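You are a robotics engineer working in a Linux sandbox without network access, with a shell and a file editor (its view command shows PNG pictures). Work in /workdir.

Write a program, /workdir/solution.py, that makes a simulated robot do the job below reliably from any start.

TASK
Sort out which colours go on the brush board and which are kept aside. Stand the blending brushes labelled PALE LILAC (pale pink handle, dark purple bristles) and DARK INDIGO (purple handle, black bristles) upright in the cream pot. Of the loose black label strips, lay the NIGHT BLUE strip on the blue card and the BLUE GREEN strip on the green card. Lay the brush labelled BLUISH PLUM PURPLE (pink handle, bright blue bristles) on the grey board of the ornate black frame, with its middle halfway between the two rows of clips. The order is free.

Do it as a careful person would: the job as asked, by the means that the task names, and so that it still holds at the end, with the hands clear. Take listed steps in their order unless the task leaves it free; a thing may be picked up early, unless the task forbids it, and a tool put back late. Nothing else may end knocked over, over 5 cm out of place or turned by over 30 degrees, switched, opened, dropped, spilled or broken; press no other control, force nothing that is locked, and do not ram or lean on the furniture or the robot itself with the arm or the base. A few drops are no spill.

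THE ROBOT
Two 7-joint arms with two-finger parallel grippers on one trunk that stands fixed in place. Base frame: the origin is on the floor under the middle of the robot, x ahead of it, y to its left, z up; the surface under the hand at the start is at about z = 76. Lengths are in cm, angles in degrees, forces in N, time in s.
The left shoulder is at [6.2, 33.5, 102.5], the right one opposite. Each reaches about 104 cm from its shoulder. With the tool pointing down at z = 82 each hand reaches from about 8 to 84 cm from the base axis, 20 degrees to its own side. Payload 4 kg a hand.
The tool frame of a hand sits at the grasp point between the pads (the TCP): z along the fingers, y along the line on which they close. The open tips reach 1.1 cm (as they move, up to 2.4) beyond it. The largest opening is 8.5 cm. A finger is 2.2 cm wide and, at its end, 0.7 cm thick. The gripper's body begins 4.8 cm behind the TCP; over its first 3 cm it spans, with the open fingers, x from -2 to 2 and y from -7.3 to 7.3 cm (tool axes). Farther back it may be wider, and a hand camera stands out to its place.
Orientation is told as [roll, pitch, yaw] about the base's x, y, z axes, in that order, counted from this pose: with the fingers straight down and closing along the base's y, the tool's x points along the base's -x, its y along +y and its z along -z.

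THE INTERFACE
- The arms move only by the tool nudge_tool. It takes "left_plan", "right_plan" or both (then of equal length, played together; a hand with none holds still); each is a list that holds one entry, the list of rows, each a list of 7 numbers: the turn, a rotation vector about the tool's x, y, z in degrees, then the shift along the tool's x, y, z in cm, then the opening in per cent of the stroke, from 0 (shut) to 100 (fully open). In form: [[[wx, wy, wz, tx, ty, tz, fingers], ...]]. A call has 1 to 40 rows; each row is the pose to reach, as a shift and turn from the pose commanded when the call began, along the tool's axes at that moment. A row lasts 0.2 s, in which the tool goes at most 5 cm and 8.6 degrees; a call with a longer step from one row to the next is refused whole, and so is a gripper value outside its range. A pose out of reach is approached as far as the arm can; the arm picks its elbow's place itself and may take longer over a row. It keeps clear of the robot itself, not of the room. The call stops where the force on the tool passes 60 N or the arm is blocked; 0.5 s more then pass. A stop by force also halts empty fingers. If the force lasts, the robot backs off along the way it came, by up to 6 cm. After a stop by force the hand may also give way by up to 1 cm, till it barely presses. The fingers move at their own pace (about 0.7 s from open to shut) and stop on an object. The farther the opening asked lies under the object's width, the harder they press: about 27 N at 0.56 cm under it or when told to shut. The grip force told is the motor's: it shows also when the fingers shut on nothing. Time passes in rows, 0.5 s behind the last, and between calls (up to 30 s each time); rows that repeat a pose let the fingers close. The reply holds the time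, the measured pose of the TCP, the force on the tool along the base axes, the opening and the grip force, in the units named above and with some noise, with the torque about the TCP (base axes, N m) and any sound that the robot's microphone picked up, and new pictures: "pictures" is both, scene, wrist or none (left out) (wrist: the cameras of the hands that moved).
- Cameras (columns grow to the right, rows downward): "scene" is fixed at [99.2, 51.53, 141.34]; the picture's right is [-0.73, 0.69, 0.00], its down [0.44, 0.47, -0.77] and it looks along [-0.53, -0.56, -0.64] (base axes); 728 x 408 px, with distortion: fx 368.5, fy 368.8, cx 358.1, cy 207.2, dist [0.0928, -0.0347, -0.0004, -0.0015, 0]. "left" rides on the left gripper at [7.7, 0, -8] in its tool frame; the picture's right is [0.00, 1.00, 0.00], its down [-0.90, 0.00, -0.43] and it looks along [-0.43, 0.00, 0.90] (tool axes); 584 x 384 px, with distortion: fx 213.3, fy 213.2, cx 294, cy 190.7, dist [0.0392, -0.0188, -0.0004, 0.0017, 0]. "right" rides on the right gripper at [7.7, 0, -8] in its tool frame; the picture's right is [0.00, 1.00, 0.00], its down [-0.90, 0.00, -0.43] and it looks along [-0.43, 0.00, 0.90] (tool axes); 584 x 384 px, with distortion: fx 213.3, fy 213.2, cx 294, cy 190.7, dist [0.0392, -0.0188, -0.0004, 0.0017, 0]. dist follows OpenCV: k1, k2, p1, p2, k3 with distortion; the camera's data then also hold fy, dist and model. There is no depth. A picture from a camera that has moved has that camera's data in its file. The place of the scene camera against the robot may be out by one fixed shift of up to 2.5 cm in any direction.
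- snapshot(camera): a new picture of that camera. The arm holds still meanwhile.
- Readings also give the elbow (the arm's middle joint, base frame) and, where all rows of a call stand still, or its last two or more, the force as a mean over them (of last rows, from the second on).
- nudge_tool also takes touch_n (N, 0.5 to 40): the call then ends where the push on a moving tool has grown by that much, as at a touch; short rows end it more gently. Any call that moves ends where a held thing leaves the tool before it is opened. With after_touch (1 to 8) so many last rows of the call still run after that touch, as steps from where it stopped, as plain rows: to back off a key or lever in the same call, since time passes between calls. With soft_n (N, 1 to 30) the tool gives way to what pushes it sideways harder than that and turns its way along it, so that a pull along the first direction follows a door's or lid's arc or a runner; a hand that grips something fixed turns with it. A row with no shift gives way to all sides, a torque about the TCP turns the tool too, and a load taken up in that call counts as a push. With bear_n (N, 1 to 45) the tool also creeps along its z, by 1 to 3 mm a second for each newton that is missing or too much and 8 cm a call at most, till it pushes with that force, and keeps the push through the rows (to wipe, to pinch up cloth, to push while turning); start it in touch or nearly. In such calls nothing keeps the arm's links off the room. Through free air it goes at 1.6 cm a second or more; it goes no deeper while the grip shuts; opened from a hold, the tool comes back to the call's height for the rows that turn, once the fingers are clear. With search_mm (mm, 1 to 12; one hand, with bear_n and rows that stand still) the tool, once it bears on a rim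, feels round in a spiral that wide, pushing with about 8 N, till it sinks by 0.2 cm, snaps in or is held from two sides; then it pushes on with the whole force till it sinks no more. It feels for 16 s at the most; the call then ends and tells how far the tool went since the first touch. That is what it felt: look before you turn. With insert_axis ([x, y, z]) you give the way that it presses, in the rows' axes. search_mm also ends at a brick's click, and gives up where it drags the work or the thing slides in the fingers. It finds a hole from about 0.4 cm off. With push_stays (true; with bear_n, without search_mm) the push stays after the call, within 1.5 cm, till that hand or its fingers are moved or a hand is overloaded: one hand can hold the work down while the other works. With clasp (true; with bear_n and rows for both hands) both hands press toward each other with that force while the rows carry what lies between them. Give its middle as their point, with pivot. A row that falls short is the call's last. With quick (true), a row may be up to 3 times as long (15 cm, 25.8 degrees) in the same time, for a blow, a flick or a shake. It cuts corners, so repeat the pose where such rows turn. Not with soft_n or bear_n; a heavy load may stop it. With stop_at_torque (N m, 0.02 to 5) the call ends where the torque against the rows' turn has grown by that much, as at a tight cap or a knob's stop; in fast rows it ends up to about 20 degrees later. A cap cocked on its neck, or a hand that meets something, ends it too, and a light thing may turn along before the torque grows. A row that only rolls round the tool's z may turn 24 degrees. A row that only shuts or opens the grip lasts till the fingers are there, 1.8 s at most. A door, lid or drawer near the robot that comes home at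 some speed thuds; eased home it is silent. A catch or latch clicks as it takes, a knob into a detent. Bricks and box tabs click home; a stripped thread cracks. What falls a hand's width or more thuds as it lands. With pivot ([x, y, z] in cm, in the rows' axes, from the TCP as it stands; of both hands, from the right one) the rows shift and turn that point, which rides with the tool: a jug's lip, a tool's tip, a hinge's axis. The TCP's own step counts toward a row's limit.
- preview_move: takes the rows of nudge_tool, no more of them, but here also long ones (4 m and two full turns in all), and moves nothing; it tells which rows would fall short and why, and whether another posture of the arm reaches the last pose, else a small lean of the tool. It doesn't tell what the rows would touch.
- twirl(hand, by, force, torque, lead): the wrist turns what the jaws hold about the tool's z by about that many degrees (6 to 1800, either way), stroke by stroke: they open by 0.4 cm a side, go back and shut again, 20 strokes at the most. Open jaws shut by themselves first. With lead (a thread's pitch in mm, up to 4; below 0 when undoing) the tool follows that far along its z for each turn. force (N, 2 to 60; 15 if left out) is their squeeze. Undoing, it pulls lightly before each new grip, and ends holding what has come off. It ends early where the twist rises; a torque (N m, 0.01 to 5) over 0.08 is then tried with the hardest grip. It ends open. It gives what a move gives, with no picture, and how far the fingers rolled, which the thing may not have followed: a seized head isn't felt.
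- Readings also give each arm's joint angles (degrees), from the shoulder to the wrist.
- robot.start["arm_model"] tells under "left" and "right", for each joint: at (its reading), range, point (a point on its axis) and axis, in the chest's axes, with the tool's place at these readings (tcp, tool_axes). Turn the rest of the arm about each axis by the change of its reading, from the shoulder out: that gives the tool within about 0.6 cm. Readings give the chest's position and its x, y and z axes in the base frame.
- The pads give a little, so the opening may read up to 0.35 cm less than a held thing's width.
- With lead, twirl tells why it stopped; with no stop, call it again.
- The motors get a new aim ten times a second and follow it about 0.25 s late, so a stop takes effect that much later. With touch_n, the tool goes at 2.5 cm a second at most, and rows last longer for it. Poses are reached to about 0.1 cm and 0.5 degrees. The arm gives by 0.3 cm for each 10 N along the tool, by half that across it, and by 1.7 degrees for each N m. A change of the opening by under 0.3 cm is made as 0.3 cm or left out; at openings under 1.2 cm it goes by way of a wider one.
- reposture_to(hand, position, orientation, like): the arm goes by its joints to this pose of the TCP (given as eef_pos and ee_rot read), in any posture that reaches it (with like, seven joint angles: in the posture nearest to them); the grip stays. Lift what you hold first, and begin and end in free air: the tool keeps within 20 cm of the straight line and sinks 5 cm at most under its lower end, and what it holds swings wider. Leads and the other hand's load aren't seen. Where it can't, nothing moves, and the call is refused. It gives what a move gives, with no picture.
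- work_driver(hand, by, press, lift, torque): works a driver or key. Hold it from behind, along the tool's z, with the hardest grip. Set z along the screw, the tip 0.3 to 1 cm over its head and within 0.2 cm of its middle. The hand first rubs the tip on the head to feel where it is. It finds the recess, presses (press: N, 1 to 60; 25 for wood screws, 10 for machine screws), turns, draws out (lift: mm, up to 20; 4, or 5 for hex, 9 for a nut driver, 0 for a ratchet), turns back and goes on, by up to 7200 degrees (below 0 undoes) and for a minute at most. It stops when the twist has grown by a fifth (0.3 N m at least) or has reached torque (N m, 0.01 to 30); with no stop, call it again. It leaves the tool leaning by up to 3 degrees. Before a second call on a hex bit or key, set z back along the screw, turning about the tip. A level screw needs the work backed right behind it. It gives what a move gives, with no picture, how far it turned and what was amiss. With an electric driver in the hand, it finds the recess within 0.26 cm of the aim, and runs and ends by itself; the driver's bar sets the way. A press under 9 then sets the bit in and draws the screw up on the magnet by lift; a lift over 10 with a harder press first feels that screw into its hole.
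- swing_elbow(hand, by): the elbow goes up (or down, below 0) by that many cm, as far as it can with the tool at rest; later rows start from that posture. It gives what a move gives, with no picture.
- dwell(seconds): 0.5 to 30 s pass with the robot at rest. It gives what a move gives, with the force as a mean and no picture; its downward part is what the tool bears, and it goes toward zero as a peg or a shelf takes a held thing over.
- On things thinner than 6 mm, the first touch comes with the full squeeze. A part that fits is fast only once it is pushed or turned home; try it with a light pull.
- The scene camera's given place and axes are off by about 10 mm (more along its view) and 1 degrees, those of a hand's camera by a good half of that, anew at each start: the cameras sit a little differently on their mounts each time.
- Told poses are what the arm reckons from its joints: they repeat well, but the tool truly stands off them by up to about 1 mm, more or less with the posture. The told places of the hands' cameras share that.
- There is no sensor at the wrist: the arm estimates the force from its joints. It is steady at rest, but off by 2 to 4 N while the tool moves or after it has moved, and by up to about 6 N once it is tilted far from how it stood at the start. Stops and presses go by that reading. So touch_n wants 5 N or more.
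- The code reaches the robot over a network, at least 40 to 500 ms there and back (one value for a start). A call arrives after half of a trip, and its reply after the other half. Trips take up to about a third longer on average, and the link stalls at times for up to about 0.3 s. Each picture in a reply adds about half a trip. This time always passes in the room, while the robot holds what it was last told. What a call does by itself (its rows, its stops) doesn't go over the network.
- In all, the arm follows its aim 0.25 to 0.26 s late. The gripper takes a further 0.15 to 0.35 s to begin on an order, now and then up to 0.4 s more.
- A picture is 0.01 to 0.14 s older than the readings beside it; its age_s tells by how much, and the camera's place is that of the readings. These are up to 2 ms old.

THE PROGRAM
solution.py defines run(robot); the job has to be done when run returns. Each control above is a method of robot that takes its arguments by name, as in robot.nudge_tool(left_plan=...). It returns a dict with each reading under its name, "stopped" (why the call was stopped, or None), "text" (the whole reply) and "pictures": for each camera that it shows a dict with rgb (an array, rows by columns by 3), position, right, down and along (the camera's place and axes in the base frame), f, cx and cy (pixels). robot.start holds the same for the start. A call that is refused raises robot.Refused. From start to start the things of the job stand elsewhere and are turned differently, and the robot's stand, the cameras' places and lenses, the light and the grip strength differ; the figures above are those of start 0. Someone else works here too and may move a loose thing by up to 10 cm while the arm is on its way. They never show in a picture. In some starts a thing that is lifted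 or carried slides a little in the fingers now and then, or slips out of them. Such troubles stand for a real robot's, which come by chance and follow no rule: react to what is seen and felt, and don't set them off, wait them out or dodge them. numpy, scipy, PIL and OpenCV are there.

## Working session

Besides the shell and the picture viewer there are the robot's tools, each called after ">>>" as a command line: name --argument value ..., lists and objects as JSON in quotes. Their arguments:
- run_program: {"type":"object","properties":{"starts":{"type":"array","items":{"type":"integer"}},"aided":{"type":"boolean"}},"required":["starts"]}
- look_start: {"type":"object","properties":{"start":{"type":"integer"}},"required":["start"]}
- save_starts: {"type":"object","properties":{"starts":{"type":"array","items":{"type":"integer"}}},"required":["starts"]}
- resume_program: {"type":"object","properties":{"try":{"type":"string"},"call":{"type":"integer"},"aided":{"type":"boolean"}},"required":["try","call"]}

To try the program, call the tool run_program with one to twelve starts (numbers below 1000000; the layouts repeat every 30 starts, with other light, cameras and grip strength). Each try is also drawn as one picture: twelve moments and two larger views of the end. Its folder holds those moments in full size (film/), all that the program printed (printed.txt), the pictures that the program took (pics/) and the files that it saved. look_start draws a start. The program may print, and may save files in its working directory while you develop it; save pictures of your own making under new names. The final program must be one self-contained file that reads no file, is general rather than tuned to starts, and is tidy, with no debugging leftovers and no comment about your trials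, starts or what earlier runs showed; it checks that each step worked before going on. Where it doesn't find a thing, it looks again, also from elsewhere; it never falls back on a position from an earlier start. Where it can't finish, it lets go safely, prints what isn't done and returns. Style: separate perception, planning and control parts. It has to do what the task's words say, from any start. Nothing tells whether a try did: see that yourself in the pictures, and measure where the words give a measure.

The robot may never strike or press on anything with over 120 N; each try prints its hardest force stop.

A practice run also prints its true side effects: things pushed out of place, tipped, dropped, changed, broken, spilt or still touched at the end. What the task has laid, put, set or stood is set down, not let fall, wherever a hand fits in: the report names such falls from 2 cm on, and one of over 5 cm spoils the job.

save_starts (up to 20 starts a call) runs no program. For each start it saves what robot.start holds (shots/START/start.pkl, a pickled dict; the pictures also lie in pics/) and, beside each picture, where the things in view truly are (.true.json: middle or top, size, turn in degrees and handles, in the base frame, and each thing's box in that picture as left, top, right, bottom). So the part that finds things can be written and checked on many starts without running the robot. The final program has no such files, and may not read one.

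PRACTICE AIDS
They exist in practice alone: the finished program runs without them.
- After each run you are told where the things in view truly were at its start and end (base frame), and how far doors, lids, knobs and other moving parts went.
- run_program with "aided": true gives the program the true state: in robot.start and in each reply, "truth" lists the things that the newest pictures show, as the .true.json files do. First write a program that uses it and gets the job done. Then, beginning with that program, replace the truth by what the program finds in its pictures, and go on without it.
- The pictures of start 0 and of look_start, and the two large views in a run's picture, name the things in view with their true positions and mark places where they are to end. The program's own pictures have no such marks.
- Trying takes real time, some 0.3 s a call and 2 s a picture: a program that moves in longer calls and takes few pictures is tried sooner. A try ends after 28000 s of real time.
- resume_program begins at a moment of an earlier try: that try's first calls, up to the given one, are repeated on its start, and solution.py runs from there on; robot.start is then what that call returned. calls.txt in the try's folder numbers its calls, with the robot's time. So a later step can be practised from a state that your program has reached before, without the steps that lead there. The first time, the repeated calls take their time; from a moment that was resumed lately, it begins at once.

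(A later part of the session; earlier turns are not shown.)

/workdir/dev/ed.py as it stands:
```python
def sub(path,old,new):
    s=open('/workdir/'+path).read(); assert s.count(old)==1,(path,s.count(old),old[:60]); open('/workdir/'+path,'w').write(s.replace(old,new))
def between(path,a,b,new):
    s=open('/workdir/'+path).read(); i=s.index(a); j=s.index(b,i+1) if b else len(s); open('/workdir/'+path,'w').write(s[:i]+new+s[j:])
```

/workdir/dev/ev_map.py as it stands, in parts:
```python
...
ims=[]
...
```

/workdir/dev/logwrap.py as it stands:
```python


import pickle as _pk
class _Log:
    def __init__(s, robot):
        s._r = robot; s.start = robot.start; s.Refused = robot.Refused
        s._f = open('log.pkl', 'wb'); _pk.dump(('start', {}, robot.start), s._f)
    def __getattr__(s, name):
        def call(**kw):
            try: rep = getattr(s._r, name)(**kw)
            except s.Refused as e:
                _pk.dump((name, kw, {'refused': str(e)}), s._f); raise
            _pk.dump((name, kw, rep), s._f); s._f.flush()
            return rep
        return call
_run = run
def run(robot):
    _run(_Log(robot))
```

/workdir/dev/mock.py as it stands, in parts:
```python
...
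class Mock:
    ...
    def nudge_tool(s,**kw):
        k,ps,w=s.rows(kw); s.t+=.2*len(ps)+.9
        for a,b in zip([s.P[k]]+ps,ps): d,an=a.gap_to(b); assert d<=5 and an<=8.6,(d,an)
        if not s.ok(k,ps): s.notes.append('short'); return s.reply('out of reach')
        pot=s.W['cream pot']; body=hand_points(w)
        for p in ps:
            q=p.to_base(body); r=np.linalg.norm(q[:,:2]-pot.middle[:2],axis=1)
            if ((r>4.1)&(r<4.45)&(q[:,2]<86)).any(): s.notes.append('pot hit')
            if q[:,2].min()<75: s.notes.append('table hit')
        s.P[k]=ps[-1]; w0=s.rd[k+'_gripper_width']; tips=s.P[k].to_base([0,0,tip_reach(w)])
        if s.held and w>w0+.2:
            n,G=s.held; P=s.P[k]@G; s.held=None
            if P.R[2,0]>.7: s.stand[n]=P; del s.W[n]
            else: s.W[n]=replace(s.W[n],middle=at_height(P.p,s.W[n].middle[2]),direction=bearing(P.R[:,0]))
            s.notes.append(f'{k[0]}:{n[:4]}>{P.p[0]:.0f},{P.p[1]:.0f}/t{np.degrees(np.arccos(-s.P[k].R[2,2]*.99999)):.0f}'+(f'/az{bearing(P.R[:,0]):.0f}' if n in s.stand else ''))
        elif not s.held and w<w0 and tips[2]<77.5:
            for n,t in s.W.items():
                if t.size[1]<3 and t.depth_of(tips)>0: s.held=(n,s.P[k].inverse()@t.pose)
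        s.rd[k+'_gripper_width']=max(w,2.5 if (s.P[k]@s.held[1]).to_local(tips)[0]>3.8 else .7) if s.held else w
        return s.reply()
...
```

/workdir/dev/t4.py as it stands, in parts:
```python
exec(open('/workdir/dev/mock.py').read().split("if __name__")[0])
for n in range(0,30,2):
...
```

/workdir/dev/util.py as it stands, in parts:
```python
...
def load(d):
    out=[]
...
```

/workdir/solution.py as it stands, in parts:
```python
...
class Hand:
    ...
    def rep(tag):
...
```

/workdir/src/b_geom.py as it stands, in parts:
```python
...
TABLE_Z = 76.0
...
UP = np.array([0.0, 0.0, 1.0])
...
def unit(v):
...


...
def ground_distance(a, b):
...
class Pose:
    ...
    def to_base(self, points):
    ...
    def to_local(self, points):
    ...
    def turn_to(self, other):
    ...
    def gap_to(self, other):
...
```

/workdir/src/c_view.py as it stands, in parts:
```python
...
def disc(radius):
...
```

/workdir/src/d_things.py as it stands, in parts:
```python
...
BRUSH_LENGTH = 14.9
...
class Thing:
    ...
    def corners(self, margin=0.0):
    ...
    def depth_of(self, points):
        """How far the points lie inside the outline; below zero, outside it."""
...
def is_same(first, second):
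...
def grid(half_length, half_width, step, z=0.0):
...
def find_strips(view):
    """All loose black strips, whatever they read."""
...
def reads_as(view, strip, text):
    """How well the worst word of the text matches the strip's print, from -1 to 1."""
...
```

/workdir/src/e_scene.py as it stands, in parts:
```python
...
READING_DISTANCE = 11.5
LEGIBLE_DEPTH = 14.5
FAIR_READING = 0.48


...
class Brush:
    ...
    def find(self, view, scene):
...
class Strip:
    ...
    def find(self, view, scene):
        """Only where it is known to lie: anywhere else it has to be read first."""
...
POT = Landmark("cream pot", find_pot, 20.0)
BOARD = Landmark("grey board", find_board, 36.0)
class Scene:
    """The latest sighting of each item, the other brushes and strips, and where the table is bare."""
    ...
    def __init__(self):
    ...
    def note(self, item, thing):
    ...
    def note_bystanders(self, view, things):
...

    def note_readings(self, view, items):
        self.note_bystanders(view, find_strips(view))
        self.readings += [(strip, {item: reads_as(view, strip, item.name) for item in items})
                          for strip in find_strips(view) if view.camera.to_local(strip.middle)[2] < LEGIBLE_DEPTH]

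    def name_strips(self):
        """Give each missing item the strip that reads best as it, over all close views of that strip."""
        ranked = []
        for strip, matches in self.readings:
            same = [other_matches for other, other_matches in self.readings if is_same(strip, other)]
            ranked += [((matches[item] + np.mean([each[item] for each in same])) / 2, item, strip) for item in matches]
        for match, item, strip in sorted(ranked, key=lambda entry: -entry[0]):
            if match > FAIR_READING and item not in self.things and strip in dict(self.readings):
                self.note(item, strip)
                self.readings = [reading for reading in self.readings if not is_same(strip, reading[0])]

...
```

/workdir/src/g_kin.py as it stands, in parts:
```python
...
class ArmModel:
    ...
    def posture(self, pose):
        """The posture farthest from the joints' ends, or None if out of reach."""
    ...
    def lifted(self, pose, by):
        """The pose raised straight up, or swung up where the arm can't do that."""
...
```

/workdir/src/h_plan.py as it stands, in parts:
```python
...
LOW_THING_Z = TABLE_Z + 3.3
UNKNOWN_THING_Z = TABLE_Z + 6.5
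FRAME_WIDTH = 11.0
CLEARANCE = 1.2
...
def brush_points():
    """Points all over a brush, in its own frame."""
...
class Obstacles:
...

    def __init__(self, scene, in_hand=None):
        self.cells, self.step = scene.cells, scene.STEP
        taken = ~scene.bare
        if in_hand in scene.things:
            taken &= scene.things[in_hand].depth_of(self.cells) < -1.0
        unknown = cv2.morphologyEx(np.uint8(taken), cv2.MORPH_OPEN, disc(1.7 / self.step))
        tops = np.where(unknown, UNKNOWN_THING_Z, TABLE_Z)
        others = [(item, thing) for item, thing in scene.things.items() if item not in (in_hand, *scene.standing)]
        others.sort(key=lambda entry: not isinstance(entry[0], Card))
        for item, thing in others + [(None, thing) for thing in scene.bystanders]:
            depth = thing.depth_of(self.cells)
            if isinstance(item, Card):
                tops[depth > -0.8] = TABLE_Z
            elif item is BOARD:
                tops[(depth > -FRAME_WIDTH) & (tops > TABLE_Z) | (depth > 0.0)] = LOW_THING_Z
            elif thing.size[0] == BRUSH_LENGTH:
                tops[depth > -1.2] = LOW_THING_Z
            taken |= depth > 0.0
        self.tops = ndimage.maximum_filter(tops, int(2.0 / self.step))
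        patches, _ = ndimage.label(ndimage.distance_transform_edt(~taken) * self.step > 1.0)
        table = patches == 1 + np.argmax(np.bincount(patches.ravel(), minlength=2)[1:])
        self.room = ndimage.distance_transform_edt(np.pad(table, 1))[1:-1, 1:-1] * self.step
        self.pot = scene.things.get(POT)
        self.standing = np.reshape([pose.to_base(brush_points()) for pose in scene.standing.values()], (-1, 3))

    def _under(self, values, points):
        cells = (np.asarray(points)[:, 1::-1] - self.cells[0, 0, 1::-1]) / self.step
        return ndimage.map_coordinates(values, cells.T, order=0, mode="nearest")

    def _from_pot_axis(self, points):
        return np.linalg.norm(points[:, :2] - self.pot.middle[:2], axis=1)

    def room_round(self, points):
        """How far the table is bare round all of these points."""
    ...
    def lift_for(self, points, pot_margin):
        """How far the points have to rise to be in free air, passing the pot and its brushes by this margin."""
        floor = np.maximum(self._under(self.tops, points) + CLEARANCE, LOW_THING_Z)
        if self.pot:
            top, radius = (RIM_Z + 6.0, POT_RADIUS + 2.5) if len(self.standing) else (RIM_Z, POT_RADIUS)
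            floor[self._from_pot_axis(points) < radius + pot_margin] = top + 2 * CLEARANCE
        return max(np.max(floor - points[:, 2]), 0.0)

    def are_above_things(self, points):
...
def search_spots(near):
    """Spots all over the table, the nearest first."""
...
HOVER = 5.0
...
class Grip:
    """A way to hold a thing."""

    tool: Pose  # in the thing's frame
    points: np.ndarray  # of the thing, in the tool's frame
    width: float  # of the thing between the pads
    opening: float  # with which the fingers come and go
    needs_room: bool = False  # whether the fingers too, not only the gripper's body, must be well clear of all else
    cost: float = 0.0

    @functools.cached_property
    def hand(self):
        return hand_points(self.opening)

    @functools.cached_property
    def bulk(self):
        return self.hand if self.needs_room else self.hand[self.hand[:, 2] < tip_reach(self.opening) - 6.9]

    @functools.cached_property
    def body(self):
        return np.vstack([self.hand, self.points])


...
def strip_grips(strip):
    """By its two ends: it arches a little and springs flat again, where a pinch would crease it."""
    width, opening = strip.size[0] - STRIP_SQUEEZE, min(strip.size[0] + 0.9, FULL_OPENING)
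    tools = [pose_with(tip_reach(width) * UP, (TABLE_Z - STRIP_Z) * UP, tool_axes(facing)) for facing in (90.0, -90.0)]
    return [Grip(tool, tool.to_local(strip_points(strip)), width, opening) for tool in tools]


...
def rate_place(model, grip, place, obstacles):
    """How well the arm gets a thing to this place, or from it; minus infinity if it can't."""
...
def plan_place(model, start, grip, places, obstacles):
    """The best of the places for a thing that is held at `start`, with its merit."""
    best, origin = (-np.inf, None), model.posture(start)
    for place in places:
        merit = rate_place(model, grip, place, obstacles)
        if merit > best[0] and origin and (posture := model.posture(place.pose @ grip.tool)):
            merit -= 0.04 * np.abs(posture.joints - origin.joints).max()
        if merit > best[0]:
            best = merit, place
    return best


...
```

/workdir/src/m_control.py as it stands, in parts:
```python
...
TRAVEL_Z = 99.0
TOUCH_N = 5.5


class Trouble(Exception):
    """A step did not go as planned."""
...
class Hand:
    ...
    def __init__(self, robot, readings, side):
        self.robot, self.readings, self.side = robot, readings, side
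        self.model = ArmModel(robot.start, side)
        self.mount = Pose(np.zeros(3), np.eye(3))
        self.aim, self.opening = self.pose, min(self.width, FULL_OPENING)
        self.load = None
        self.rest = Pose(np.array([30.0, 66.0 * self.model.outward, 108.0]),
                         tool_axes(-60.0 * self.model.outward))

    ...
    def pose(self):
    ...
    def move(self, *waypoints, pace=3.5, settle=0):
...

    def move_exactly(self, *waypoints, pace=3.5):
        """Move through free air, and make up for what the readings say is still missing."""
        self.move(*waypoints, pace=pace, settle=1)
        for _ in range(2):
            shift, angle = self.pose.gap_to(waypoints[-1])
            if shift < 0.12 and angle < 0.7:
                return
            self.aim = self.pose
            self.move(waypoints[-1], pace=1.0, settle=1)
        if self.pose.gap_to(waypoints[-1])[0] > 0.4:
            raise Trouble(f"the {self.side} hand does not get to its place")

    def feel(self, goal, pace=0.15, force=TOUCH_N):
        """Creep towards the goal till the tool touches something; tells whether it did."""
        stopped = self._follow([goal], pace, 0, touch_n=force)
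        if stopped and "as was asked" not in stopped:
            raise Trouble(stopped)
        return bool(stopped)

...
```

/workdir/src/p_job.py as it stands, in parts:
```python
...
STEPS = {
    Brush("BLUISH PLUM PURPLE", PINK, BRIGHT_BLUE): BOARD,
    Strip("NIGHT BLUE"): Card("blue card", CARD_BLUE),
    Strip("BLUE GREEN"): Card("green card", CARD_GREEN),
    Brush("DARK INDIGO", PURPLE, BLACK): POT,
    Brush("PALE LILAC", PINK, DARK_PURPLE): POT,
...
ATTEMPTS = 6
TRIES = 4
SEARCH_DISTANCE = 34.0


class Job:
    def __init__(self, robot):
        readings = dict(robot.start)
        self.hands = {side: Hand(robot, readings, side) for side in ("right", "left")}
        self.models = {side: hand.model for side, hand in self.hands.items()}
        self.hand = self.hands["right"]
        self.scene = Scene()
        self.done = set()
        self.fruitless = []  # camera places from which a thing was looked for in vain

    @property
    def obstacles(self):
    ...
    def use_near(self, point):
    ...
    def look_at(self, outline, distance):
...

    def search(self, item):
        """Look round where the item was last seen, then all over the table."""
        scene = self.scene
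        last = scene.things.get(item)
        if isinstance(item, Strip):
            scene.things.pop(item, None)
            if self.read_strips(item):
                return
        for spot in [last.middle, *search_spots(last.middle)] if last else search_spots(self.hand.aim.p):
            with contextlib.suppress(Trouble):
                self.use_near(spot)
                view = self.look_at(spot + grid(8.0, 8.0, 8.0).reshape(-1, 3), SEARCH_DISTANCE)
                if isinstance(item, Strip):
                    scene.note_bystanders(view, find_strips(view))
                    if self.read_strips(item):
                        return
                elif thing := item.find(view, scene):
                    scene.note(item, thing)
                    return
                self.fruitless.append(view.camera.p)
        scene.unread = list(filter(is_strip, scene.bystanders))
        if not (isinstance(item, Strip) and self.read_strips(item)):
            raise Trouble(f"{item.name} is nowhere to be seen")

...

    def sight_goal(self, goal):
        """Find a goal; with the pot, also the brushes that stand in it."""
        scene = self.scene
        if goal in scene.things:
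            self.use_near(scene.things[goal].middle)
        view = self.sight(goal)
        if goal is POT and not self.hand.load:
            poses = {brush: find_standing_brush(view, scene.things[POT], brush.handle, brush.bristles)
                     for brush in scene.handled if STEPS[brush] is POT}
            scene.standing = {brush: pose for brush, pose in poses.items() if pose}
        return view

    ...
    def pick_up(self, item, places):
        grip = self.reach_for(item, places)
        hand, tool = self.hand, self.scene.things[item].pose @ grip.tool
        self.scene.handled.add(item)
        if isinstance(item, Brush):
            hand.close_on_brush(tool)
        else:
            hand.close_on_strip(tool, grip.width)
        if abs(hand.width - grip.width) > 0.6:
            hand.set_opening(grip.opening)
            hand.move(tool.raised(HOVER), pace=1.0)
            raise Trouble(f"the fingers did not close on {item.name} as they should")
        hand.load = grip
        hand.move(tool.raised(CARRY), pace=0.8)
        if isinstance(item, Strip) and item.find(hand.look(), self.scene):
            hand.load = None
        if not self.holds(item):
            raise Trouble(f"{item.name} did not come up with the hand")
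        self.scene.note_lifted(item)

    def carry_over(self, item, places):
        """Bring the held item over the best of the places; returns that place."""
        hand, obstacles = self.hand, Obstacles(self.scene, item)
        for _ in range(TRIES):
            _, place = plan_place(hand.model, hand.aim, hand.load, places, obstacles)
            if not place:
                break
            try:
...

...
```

```bash
cd /workdir && python3 - <<'EOF'
exec(open('dev/util.py').read())
for run in ['runs/018_start25','runs/018_start8','runs/018_start11','runs/018_start20','runs/013_start0']:
  F=[]
  for i,(n,kw,r) in enumerate(load(run)):
    if n=='nudge_tool' and 'refused' not in r and 'touch_n' not in kw:
        s='left' if 'left_plan' in kw else 'right'; F.append((round(float(np.linalg.norm(r[s+'_wrist_force'])),1),i))
  print(run,sorted(F)[::-1][:10])
EOF
cat > /tmp/p.py <<'EOF'
exec(open('/workdir/dev/ed.py').read())
between('src/h_plan.py','    def __init__(self, scene, in_hand=None):','    def _from_pot_axis','''    def __init__(self, scene, in_hand=None):
        self.cells, self.step = scene.cells, scene.STEP
        known = [(item, thing) for item, thing in scene.things.items() if item not in (in_hand, *scene.standing)]
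        known.sort(key=lambda entry: not isinstance(entry[0], Card))
        known += [(None, thing) for thing in scene.bystanders]
        depths = [thing.depth_of(self.cells) for _, thing in known]
        deepest = np.max([np.full(scene.bare.shape, -np.inf), *depths], axis=0)
        taken = ~scene.bare
        if in_hand in scene.things:
            taken &= scene.things[in_hand].depth_of(self.cells) < -1.0
        # Pale parts of a strange thing look like table, so its other parts are joined up.
        taken |= cv2.morphologyEx(np.uint8(taken & (deepest < -1.2)), cv2.MORPH_CLOSE, disc(2.0 / self.step)) > 0
        bulky = cv2.morphologyEx(np.uint8(taken), cv2.MORPH_OPEN, disc(1.7 / self.step))
        tops = np.where(bulky, UNKNOWN_THING_Z, TABLE_Z)
        for (item, thing), depth in zip(known, depths):
            if isinstance(item, Card):
                tops[depth > -0.8] = TABLE_Z
            elif item is BOARD:
                tops[(depth > -FRAME_WIDTH) & (tops > TABLE_Z) | (depth > 0.0)] = LOW_THING_Z
            elif thing.size[0] == BRUSH_LENGTH:
                tops[depth > -1.2] = LOW_THING_Z
        self.tops = ndimage.maximum_filter(tops, int(2.0 / self.step), mode="constant", cval=UNKNOWN_THING_Z)
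        patches, _ = ndimage.label(ndimage.distance_transform_edt(~taken & (deepest < 0.0)) * self.step > 1.0)
        table = patches == 1 + np.argmax(np.bincount(patches.ravel(), minlength=2)[1:])
        self.room = ndimage.distance_transform_edt(np.pad(table, 1))[1:-1, 1:-1] * self.step
        self.pot = scene.things.get(POT)
        self.standing = np.reshape([pose.to_base(brush_points()) for pose in scene.standing.values()], (-1, 3))

    def _under(self, values, points):
        cells = (np.asarray(points)[:, 1::-1] - self.cells[0, 0, 1::-1]) / self.step
        return ndimage.map_coordinates(values, cells.T, order=0, mode="nearest")

''')
sub('src/h_plan.py','''    cost: float = 0.0

    @functools.cached_property
    def hand''','''    cost: float = 0.0
    turn_cost: float = 0.0  # for each degree that the thing is turned in this grip

    @functools.cached_property
    def hand''')
sub('src/h_plan.py','''    """By its two ends: it arches a little and springs flat again, where a pinch would crease it."""''',
'''    """By its two ends: it arches a little and springs flat again, where a pinch would crease it.

    It should be turned little, or it goes askew between the pads and rolls over.
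    """''')
sub('src/h_plan.py',"width, opening) for tool in tools]","width, opening, turn_cost=0.2) for tool in tools]")
sub('src/h_plan.py','''        if merit > best[0] and origin and (posture := model.posture(place.pose @ grip.tool)):
            merit -= 0.04 * np.abs(posture.joints - origin.joints).max()
''','''        if merit > best[0] and origin and (posture := model.posture(tool)):
            ways = np.abs(posture.joints - origin.joints)
            merit -= 0.04 * ways.max() + grip.turn_cost * max(start.gap_to(tool)[1], ways[6] - 40.0)
''')
sub('src/h_plan.py',"        merit = rate_place(model, grip, place, obstacles)\n","        merit, tool = rate_place(model, grip, place, obstacles), place.pose @ grip.tool\n")
sub('src/h_plan.py',"for a thing that is held at `start`","for a thing that is gripped at `start`")

# scene
sub('src/e_scene.py',"FAIR_READING = 0.48\n","FAIR_READING = 0.54\nCLEAR_CONTRAST = 0.19\n")
between('src/e_scene.py','    def note_readings','    def name_strips','''    def note_readings(self, view, items):
        self.note_bystanders(view, find_strips(view))
        legible = [strip for strip in find_strips(view) if view.camera.to_local(strip.middle)[2] < LEGIBLE_DEPTH
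                   and unit(view.camera.p - strip.middle)[2] > 0.76]
        self.readings += [(strip, {item: reads_as(view, strip, item.name) for item in items}) for strip in legible
                          if not any(is_same(strip, named) for named in self.things.values())]

''')

# control
sub('src/m_control.py',"TOUCH_N = 5.5\n","TOUCH_N = 5.5\nBUMP_N = 11.0\n")
sub('src/m_control.py',"        self.load = None\n        self.rest","        self.load = self.gripped_at = None\n        self.rest")
between('src/m_control.py','    def move_exactly','    def feel','''    def move_exactly(self, *waypoints, pace=3.5):
        """Move through free air, and make up for what the readings say is still missing."""
        for _ in range(3):
            self.move(*waypoints, pace=pace, settle=1)
            shift, angle = self.pose.gap_to(self.aim)
            if np.linalg.norm(self.readings[self.side + "_wrist_force"]) > BUMP_N:
                self.move(self.model.lifted(self.pose, HOVER), pace=1.0)
                raise Trouble(f"the {self.side} hand has met something")
            if shift < 0.12 and angle < 0.7:
                return
            waypoints, pace, self.aim = waypoints[-1:], 1.0, self.pose
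        if shift > 0.4:
            raise Trouble(f"the {self.side} hand does not get to its place")

''')

# job
between('src/p_job.py','    def search(self, item):','    def sight_goal','''    def wide_views(self, spots):
        for spot in spots:
            with contextlib.suppress(Trouble):
                self.use_near(spot)
                view = self.look_at(spot + grid(8.0, 8.0, 8.0).reshape(-1, 3), SEARCH_DISTANCE)
                self.fruitless.append(view.camera.p)
                yield view

    def search(self, item):
        """Look round where the item was last seen, then all over the table."""
        last = self.scene.things.get(item)
        spots = [last.middle, *search_spots(last.middle)] if last else search_spots(self.hand.aim.p)
        if self.vain_searches.count(item) < SEARCHES:
            if isinstance(item, Strip):
                self.scene.things.pop(item, None)
                if self.read_strips(item) or self.search_strips(item, spots[:1]) or self.search_strips(item, spots[1:]):
                    return
            elif thing := next(filter(None, (item.find(view, self.scene) for view in self.wide_views(spots))), None):
                self.scene.note(item, thing)
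                return
        self.vain_searches.append(item)
        raise Trouble(f"{item.name} is nowhere to be seen")

    def search_strips(self, wanted, spots):
        """Read the strips that turn up at these spots, then all again from other angles, till the wanted one is known."""
        for view in self.wide_views(spots):
            self.scene.note_bystanders(view, find_strips(view))
            if self.read_strips(wanted):
                return True
        self.scene.unread = list(filter(is_strip, self.scene.bystanders))
        return self.read_strips(wanted)

    def read_strips(self, wanted):
        """Read the unread strips from close by, the faint ones last; tells whether the wanted one is known then."""
        scene = self.scene
        for contrast in (CLEAR_CONTRAST, 0.0):
            while strips := [strip for strip in scene.unread if strip.score > contrast]:
                nearest = min(strips, key=lambda strip: ground_distance(strip.middle, self.hand.aim.p))
                scene.unread.remove(nearest)
                with contextlib.suppress(Trouble):
                    self.read_strip(nearest)
            scene.name_strips()
            if wanted in scene.things:
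                self.fruitless.clear()
                return True
        return False

    def read_strip(self, strip):
        """What seems a strip on some bulky thing is only a dark part of that thing."""
        if self.obstacles.are_above_things(strip.corners(0.4) + (LOW_THING_Z - TABLE_Z) * UP):
            self.use_near(strip.middle)
            view = self.look_at(strip.corners(0.4), READING_DISTANCE)
            self.scene.note_readings(view, [item for item in STEPS if isinstance(item, Strip)])
            self.fruitless.append(view.camera.p)

''')
sub('src/p_job.py',"TRIES = 4\n","TRIES = 4\nSEARCHES = 2\n")
sub('src/p_job.py',"looked for in vain\n","looked for in vain\n        self.vain_searches = []  # items, once for each search of the whole table that missed them\n")
sub('src/p_job.py',"        hand.load = grip\n","        hand.load, hand.gripped_at = grip, tool\n")
sub('src/p_job.py',"plan_place(hand.model, hand.aim, hand.load","plan_place(hand.model, hand.gripped_at, hand.load")
EOF
python3 /tmp/p.py && OMP_NUM_THREADS=1 python3 dev/ev_map.py runs/018_start{8,11,20,25} | head -3
```

```text
runs/018_start25 [(51.7, 916), (30.7, 917), (30.2, 610), (29.6, 914), (22.2, 609), (21.7, 913), (13.7, 912), (11.6, 488), (10.8, 608), (8.3, 487)]
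runs/018_start8 [(4.4, 26), (4.3, 146), (4.0, 166), (4.0, 119), (3.7, 42), (3.4, 167), (3.3, 171), (3.2, 243), (3.2, 182), (3.2, 169)]
runs/018_start11 [(4.8, 101), (4.7, 49), (3.7, 130), (2.9, 269), (2.5, 243), (2.4, 228), (2.4, 208), (2.4, 185), (2.4, 178), (2.3, 182)]
runs/018_start20 [(5.0, 128), (3.7, 101), (3.6, 166), (3.2, 86), (3.1, 192), (3.1, 108), (3.0, 236), (3.0, 79), (3.0, 72), (2.9, 155)]
runs/013_start0 [(6.3, 150), (6.0, 115), (5.9, 149), (4.9, 116), (4.7, 119), (4.6, 207), (4.5, 206), (4.4, 257), (4.2, 285), (4.2, 209)]
runs/018_start8 ['NIGHT BLUE', 'BLUE GREEN']
   [ 49.4 -18.8] 7.2 0.3 views 7 free True
   [ 52.6 -20.3] 6.9 0.27 views 7 free True
```

```bash
cd /workdir && sed -n '484,491p;605,613p' /tmp/l25.txt | cut -c1-130
```

```text
483 nudge r 940.6 [46.15, -46.03, 81.69] [  0 -20 160] F 1.5 w 8.51 [ -6  46  20  88 -15  69  11] 
484 snap right
485 preview every row is in reach
486 nudge r 946.0 [64.74, -53.83, 81.14] [   1  -20 -120] F 5.3 w 8.65 [-6 60 10 56 11 70 68] 
487 nudge r 947.3 [64.72, -53.78, 81.18] [   0  -20 -120] F 8.0 w 8.65 [-7 60 10 55 11 72 68] 
488 nudge r 948.5 [64.75, -53.82, 81.15] [   0  -20 -120] F 11.2 w 8.65 [-6 60 10 55 11 71 68] 
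489 snap right
490 preview every row is in reach
604 nudge r 1173.2 [61.29, -53.01, 84.16] [  -1  -19 -154] F 1.1 w 8.51 [-14  61   1  46  11  88  38] 
605 nudge r 1174.5 [61.48, -52.34, 81.73] [   0  -20 -160] F 1.1 w 8.51 [-13  64   2  46  10  88  32] 
606 snap right
607 preview every row is in reach
608 nudge r 1179.0 [77.84, -63.15, 82.53] [   2   30 -139] F 6.3 w 8.51 [-37  76 -20  22  -9  73  76] 
609 nudge r 1180.4 [77.83, -63.18, 82.52] [   2   30 -138] F 13.0 w 8.49 [-37  76 -20  22  -9  73  76] 
610 nudge r 1181.5 [77.8, -63.17, 82.52] [   2   30 -138] F 18.4 w 8.51 [-37  76 -20  22  -9  74  76] 
611 preview every row is in reach
612 nudge r 1185.9 [79.04, -55.18, 84.32] [ -2   8 158] F 0.4 w 8.51 [-18  75  -3  11   2  85  -4] 
```

View /workdir/v/m.png

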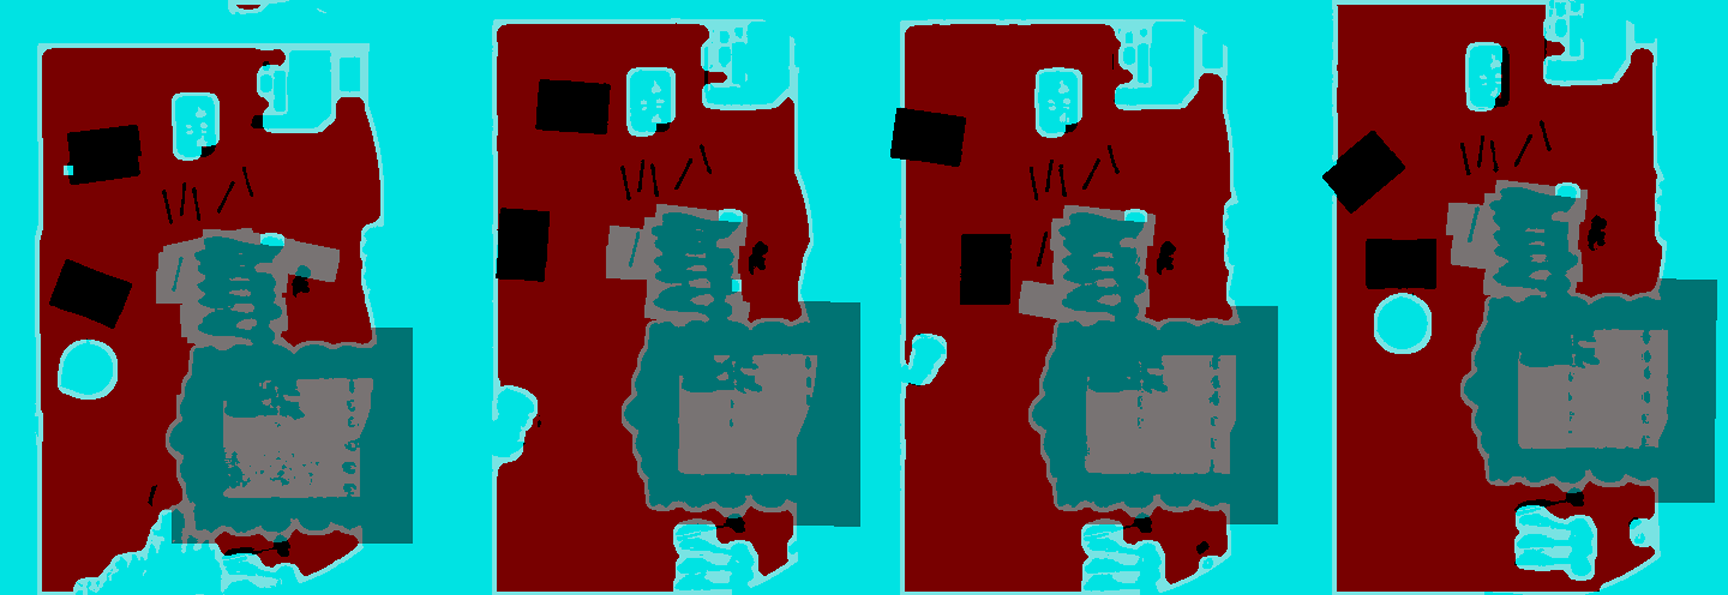

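```bash
cd /workdir && cat > /tmp/p.py <<'EOF'
exec(open('/workdir/dev/ed.py').read())
sub('src/h_plan.py','''        patches, _ = ndimage.label(ndimage.distance''','''        self.tops_nearby = ndimage.maximum_filter(self.tops, int(4.0 / self.step))
        patches, _ = ndimage.label(ndimage.distance''')
sub('src/h_plan.py',"floor = np.maximum(self._under(self.tops, points) + CLEARANCE","floor = np.maximum(self._under(self.tops_nearby, points) + CLEARANCE")
sub('dev/mock.py',"        pot=s.W['cream pot']; body","        s.spin=getattr(s,'spin',0)*bool(s.held)+sum(a.turn_to(b)[2] for a,b in zip([s.P[k]]+ps,ps))\n        pot=s.W['cream pot']; body")
sub('dev/mock.py',"if n in s.stand else ''))","if n in s.stand else f'/spin{s.spin:.0f}' if n[:4] in('NIGH','BLUE') else ''))")
EOF
python3 /tmp/p.py && cat > /tmp/m2.py <<'EOF'
import sys
exec(open('/workdir/dev/mock.py').read().split("if __name__")[0])
for k in list(STEPS):
    if isinstance(k,Brush): del STEPS[k]
_ns=Scene.note_survey
Scene.note_survey=lambda s,i,v:_ns(s,{*i,POT,BOARD},v)
from multiprocessing import Pool
for r in Pool(2).imap(one,map(int,sys.argv[1:])): print(r,flush=True)
EOF
OMP_NUM_THREADS=1 timeout 570 python3 /tmp/m2.py $(seq 0 29) | cut -c1-200
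```

```text
0 t=184 snaps=30 cpu=17 r:NIGH>33,-11/t0/spin-17 r:BLUE>35,-31/t0/spin-14 
1 t=178 snaps=30 cpu=17 r:NIGH>41,-2/t0/spin-16 r:BLUE>43,-14/t0/spin-12 
2 t=187 snaps=30 cpu=18 r:NIGH>34,-10/t0/spin3 r:BLUE>34,-42/t0/spin4 
3 t=196 snaps=30 cpu=18 r:NIGH>35,-5/t0/spin5 r:BLUE>29,-30/t9/spin7 
4 t=185 snaps=30 cpu=18 r:NIGH>37,5/t0/spin-10 r:BLUE>37,-23/t0/spin-14 
5 t=195 snaps=30 cpu=18 r:NIGH>30,9/t0/spin-16 r:BLUE>35,-21/t0/spin4 
6 t=194 snaps=30 cpu=17 r:NIGH>27,-1/t0/spin-7 r:BLUE>44,-39/t0/spin0 
7 t=181 snaps=30 cpu=18 r:NIGH>37,-2/t0/spin-9 r:BLUE>40,-29/t0/spin4 
8 t=194 snaps=30 cpu=17 r:NIGH>33,-1/t0/spin-8 r:BLUE>36,-30/t0/spin4 
9 t=193 snaps=30 cpu=18 r:NIGH>29,-13/t0/spin-10 r:BLUE>38,-35/t0/spin3 
10 t=195 snaps=30 cpu=17 r:NIGH>36,5/t0/spin-7 r:BLUE>42,-20/t0/spin-1 
11 t=183 snaps=30 cpu=17 r:NIGH>33,-11/t0/spin-20 r:BLUE>43,-40/t0/spin-7 
12 t=189 snaps=30 cpu=17 r:NIGH>37,2/t0/spin-6 r:BLUE>37,-20/t0/spin-4 
13 t=187 snaps=30 cpu=17 r:NIGH>35,-8/t0/spin-12 r:BLUE>37,-45/t0/spin0 
14 t=195 snaps=30 cpu=18 r:NIGH>34,-1/t0/spin-6 r:BLUE>37,-38/t0/spin7 
15 t=180 snaps=30 cpu=17 r:NIGH>39,5/t0/spin-22 r:BLUE>42,-18/t0/spin1 
16 t=190 snaps=30 cpu=18 r:NIGH>37,-9/t0/spin-5 r:BLUE>35,-32/t0/spin12 
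17 t=189 snaps=30 cpu=18 r:NIGH>29,5/t0/spin-25 r:BLUE>37,-25/t0/spin-18 
18 t=195 snaps=30 cpu=17 r:NIGH>32,-9/t0/spin-13 r:BLUE>31,-37/t0/spin-14 
19 t=189 snaps=30 cpu=18 r:NIGH>31,-7/t0/spin-15 r:BLUE>30,-30/t9/spin15 
20 t=188 snaps=30 cpu=17 r:NIGH>39,-6/t0/spin-16 r:BLUE>27,-33/t9/spin18 
21 t=191 snaps=30 cpu=18 r:NIGH>30,-6/t0/spin-15 r:BLUE>28,-36/t9/spin10 
22 t=182 snaps=30 cpu=17 r:NIGH>43,-1/t0/spin4 r:BLUE>40,-30/t0/spin-15 
23 t=189 snaps=30 cpu=18 r:NIGH>32,-0/t0/spin-18 r:BLUE>29,-18/t0/spin-23 
24 t=197 snaps=30 cpu=17 r:NIGH>36,8/t0/spin-17 r:BLUE>36,-33/t0/spin5 
25 t=189 snaps=30 cpu=18 r:NIGH>36,-7/t0/spin44 r:BLUE>28,-26/t9/spin7 
26 t=222 snaps=30 cpu=17 r:NIGH>44,17/t0/spin-2 r:BLUE>39,-17/t0/spin11 
27 t=192 snaps=30 cpu=17 r:NIGH>46,-1/t0/spin-2 r:BLUE>35,-40/t0/spin14 
28 t=179 snaps=30 cpu=18 r:NIGH>42,-9/t0/spin-3 r:BLUE>32,-26/t0/spin14 
29 t=192 snaps=30 cpu=17 r:NIGH>40,-3/t0/spin4 r:BLUE>30,-42/t0/spin9 
```

```bash
cd /workdir && python3 - <<'EOF'
exec(open('/workdir/dev/ed.py').read())
if 'time cap' not in open('dev/logwrap.py').read():
    sub('dev/logwrap.py',"            return rep\n","            if rep.get('time', 0) > 1500: raise RuntimeError('time cap')\n            return rep\n")
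EOF
grep -c tops_nearby src/h_plan.py; cat src/*.py dev/logwrap.py > solution.py && python3 -c "import ast;ast.parse(open('solution.py').read())"
```

```text
2
```

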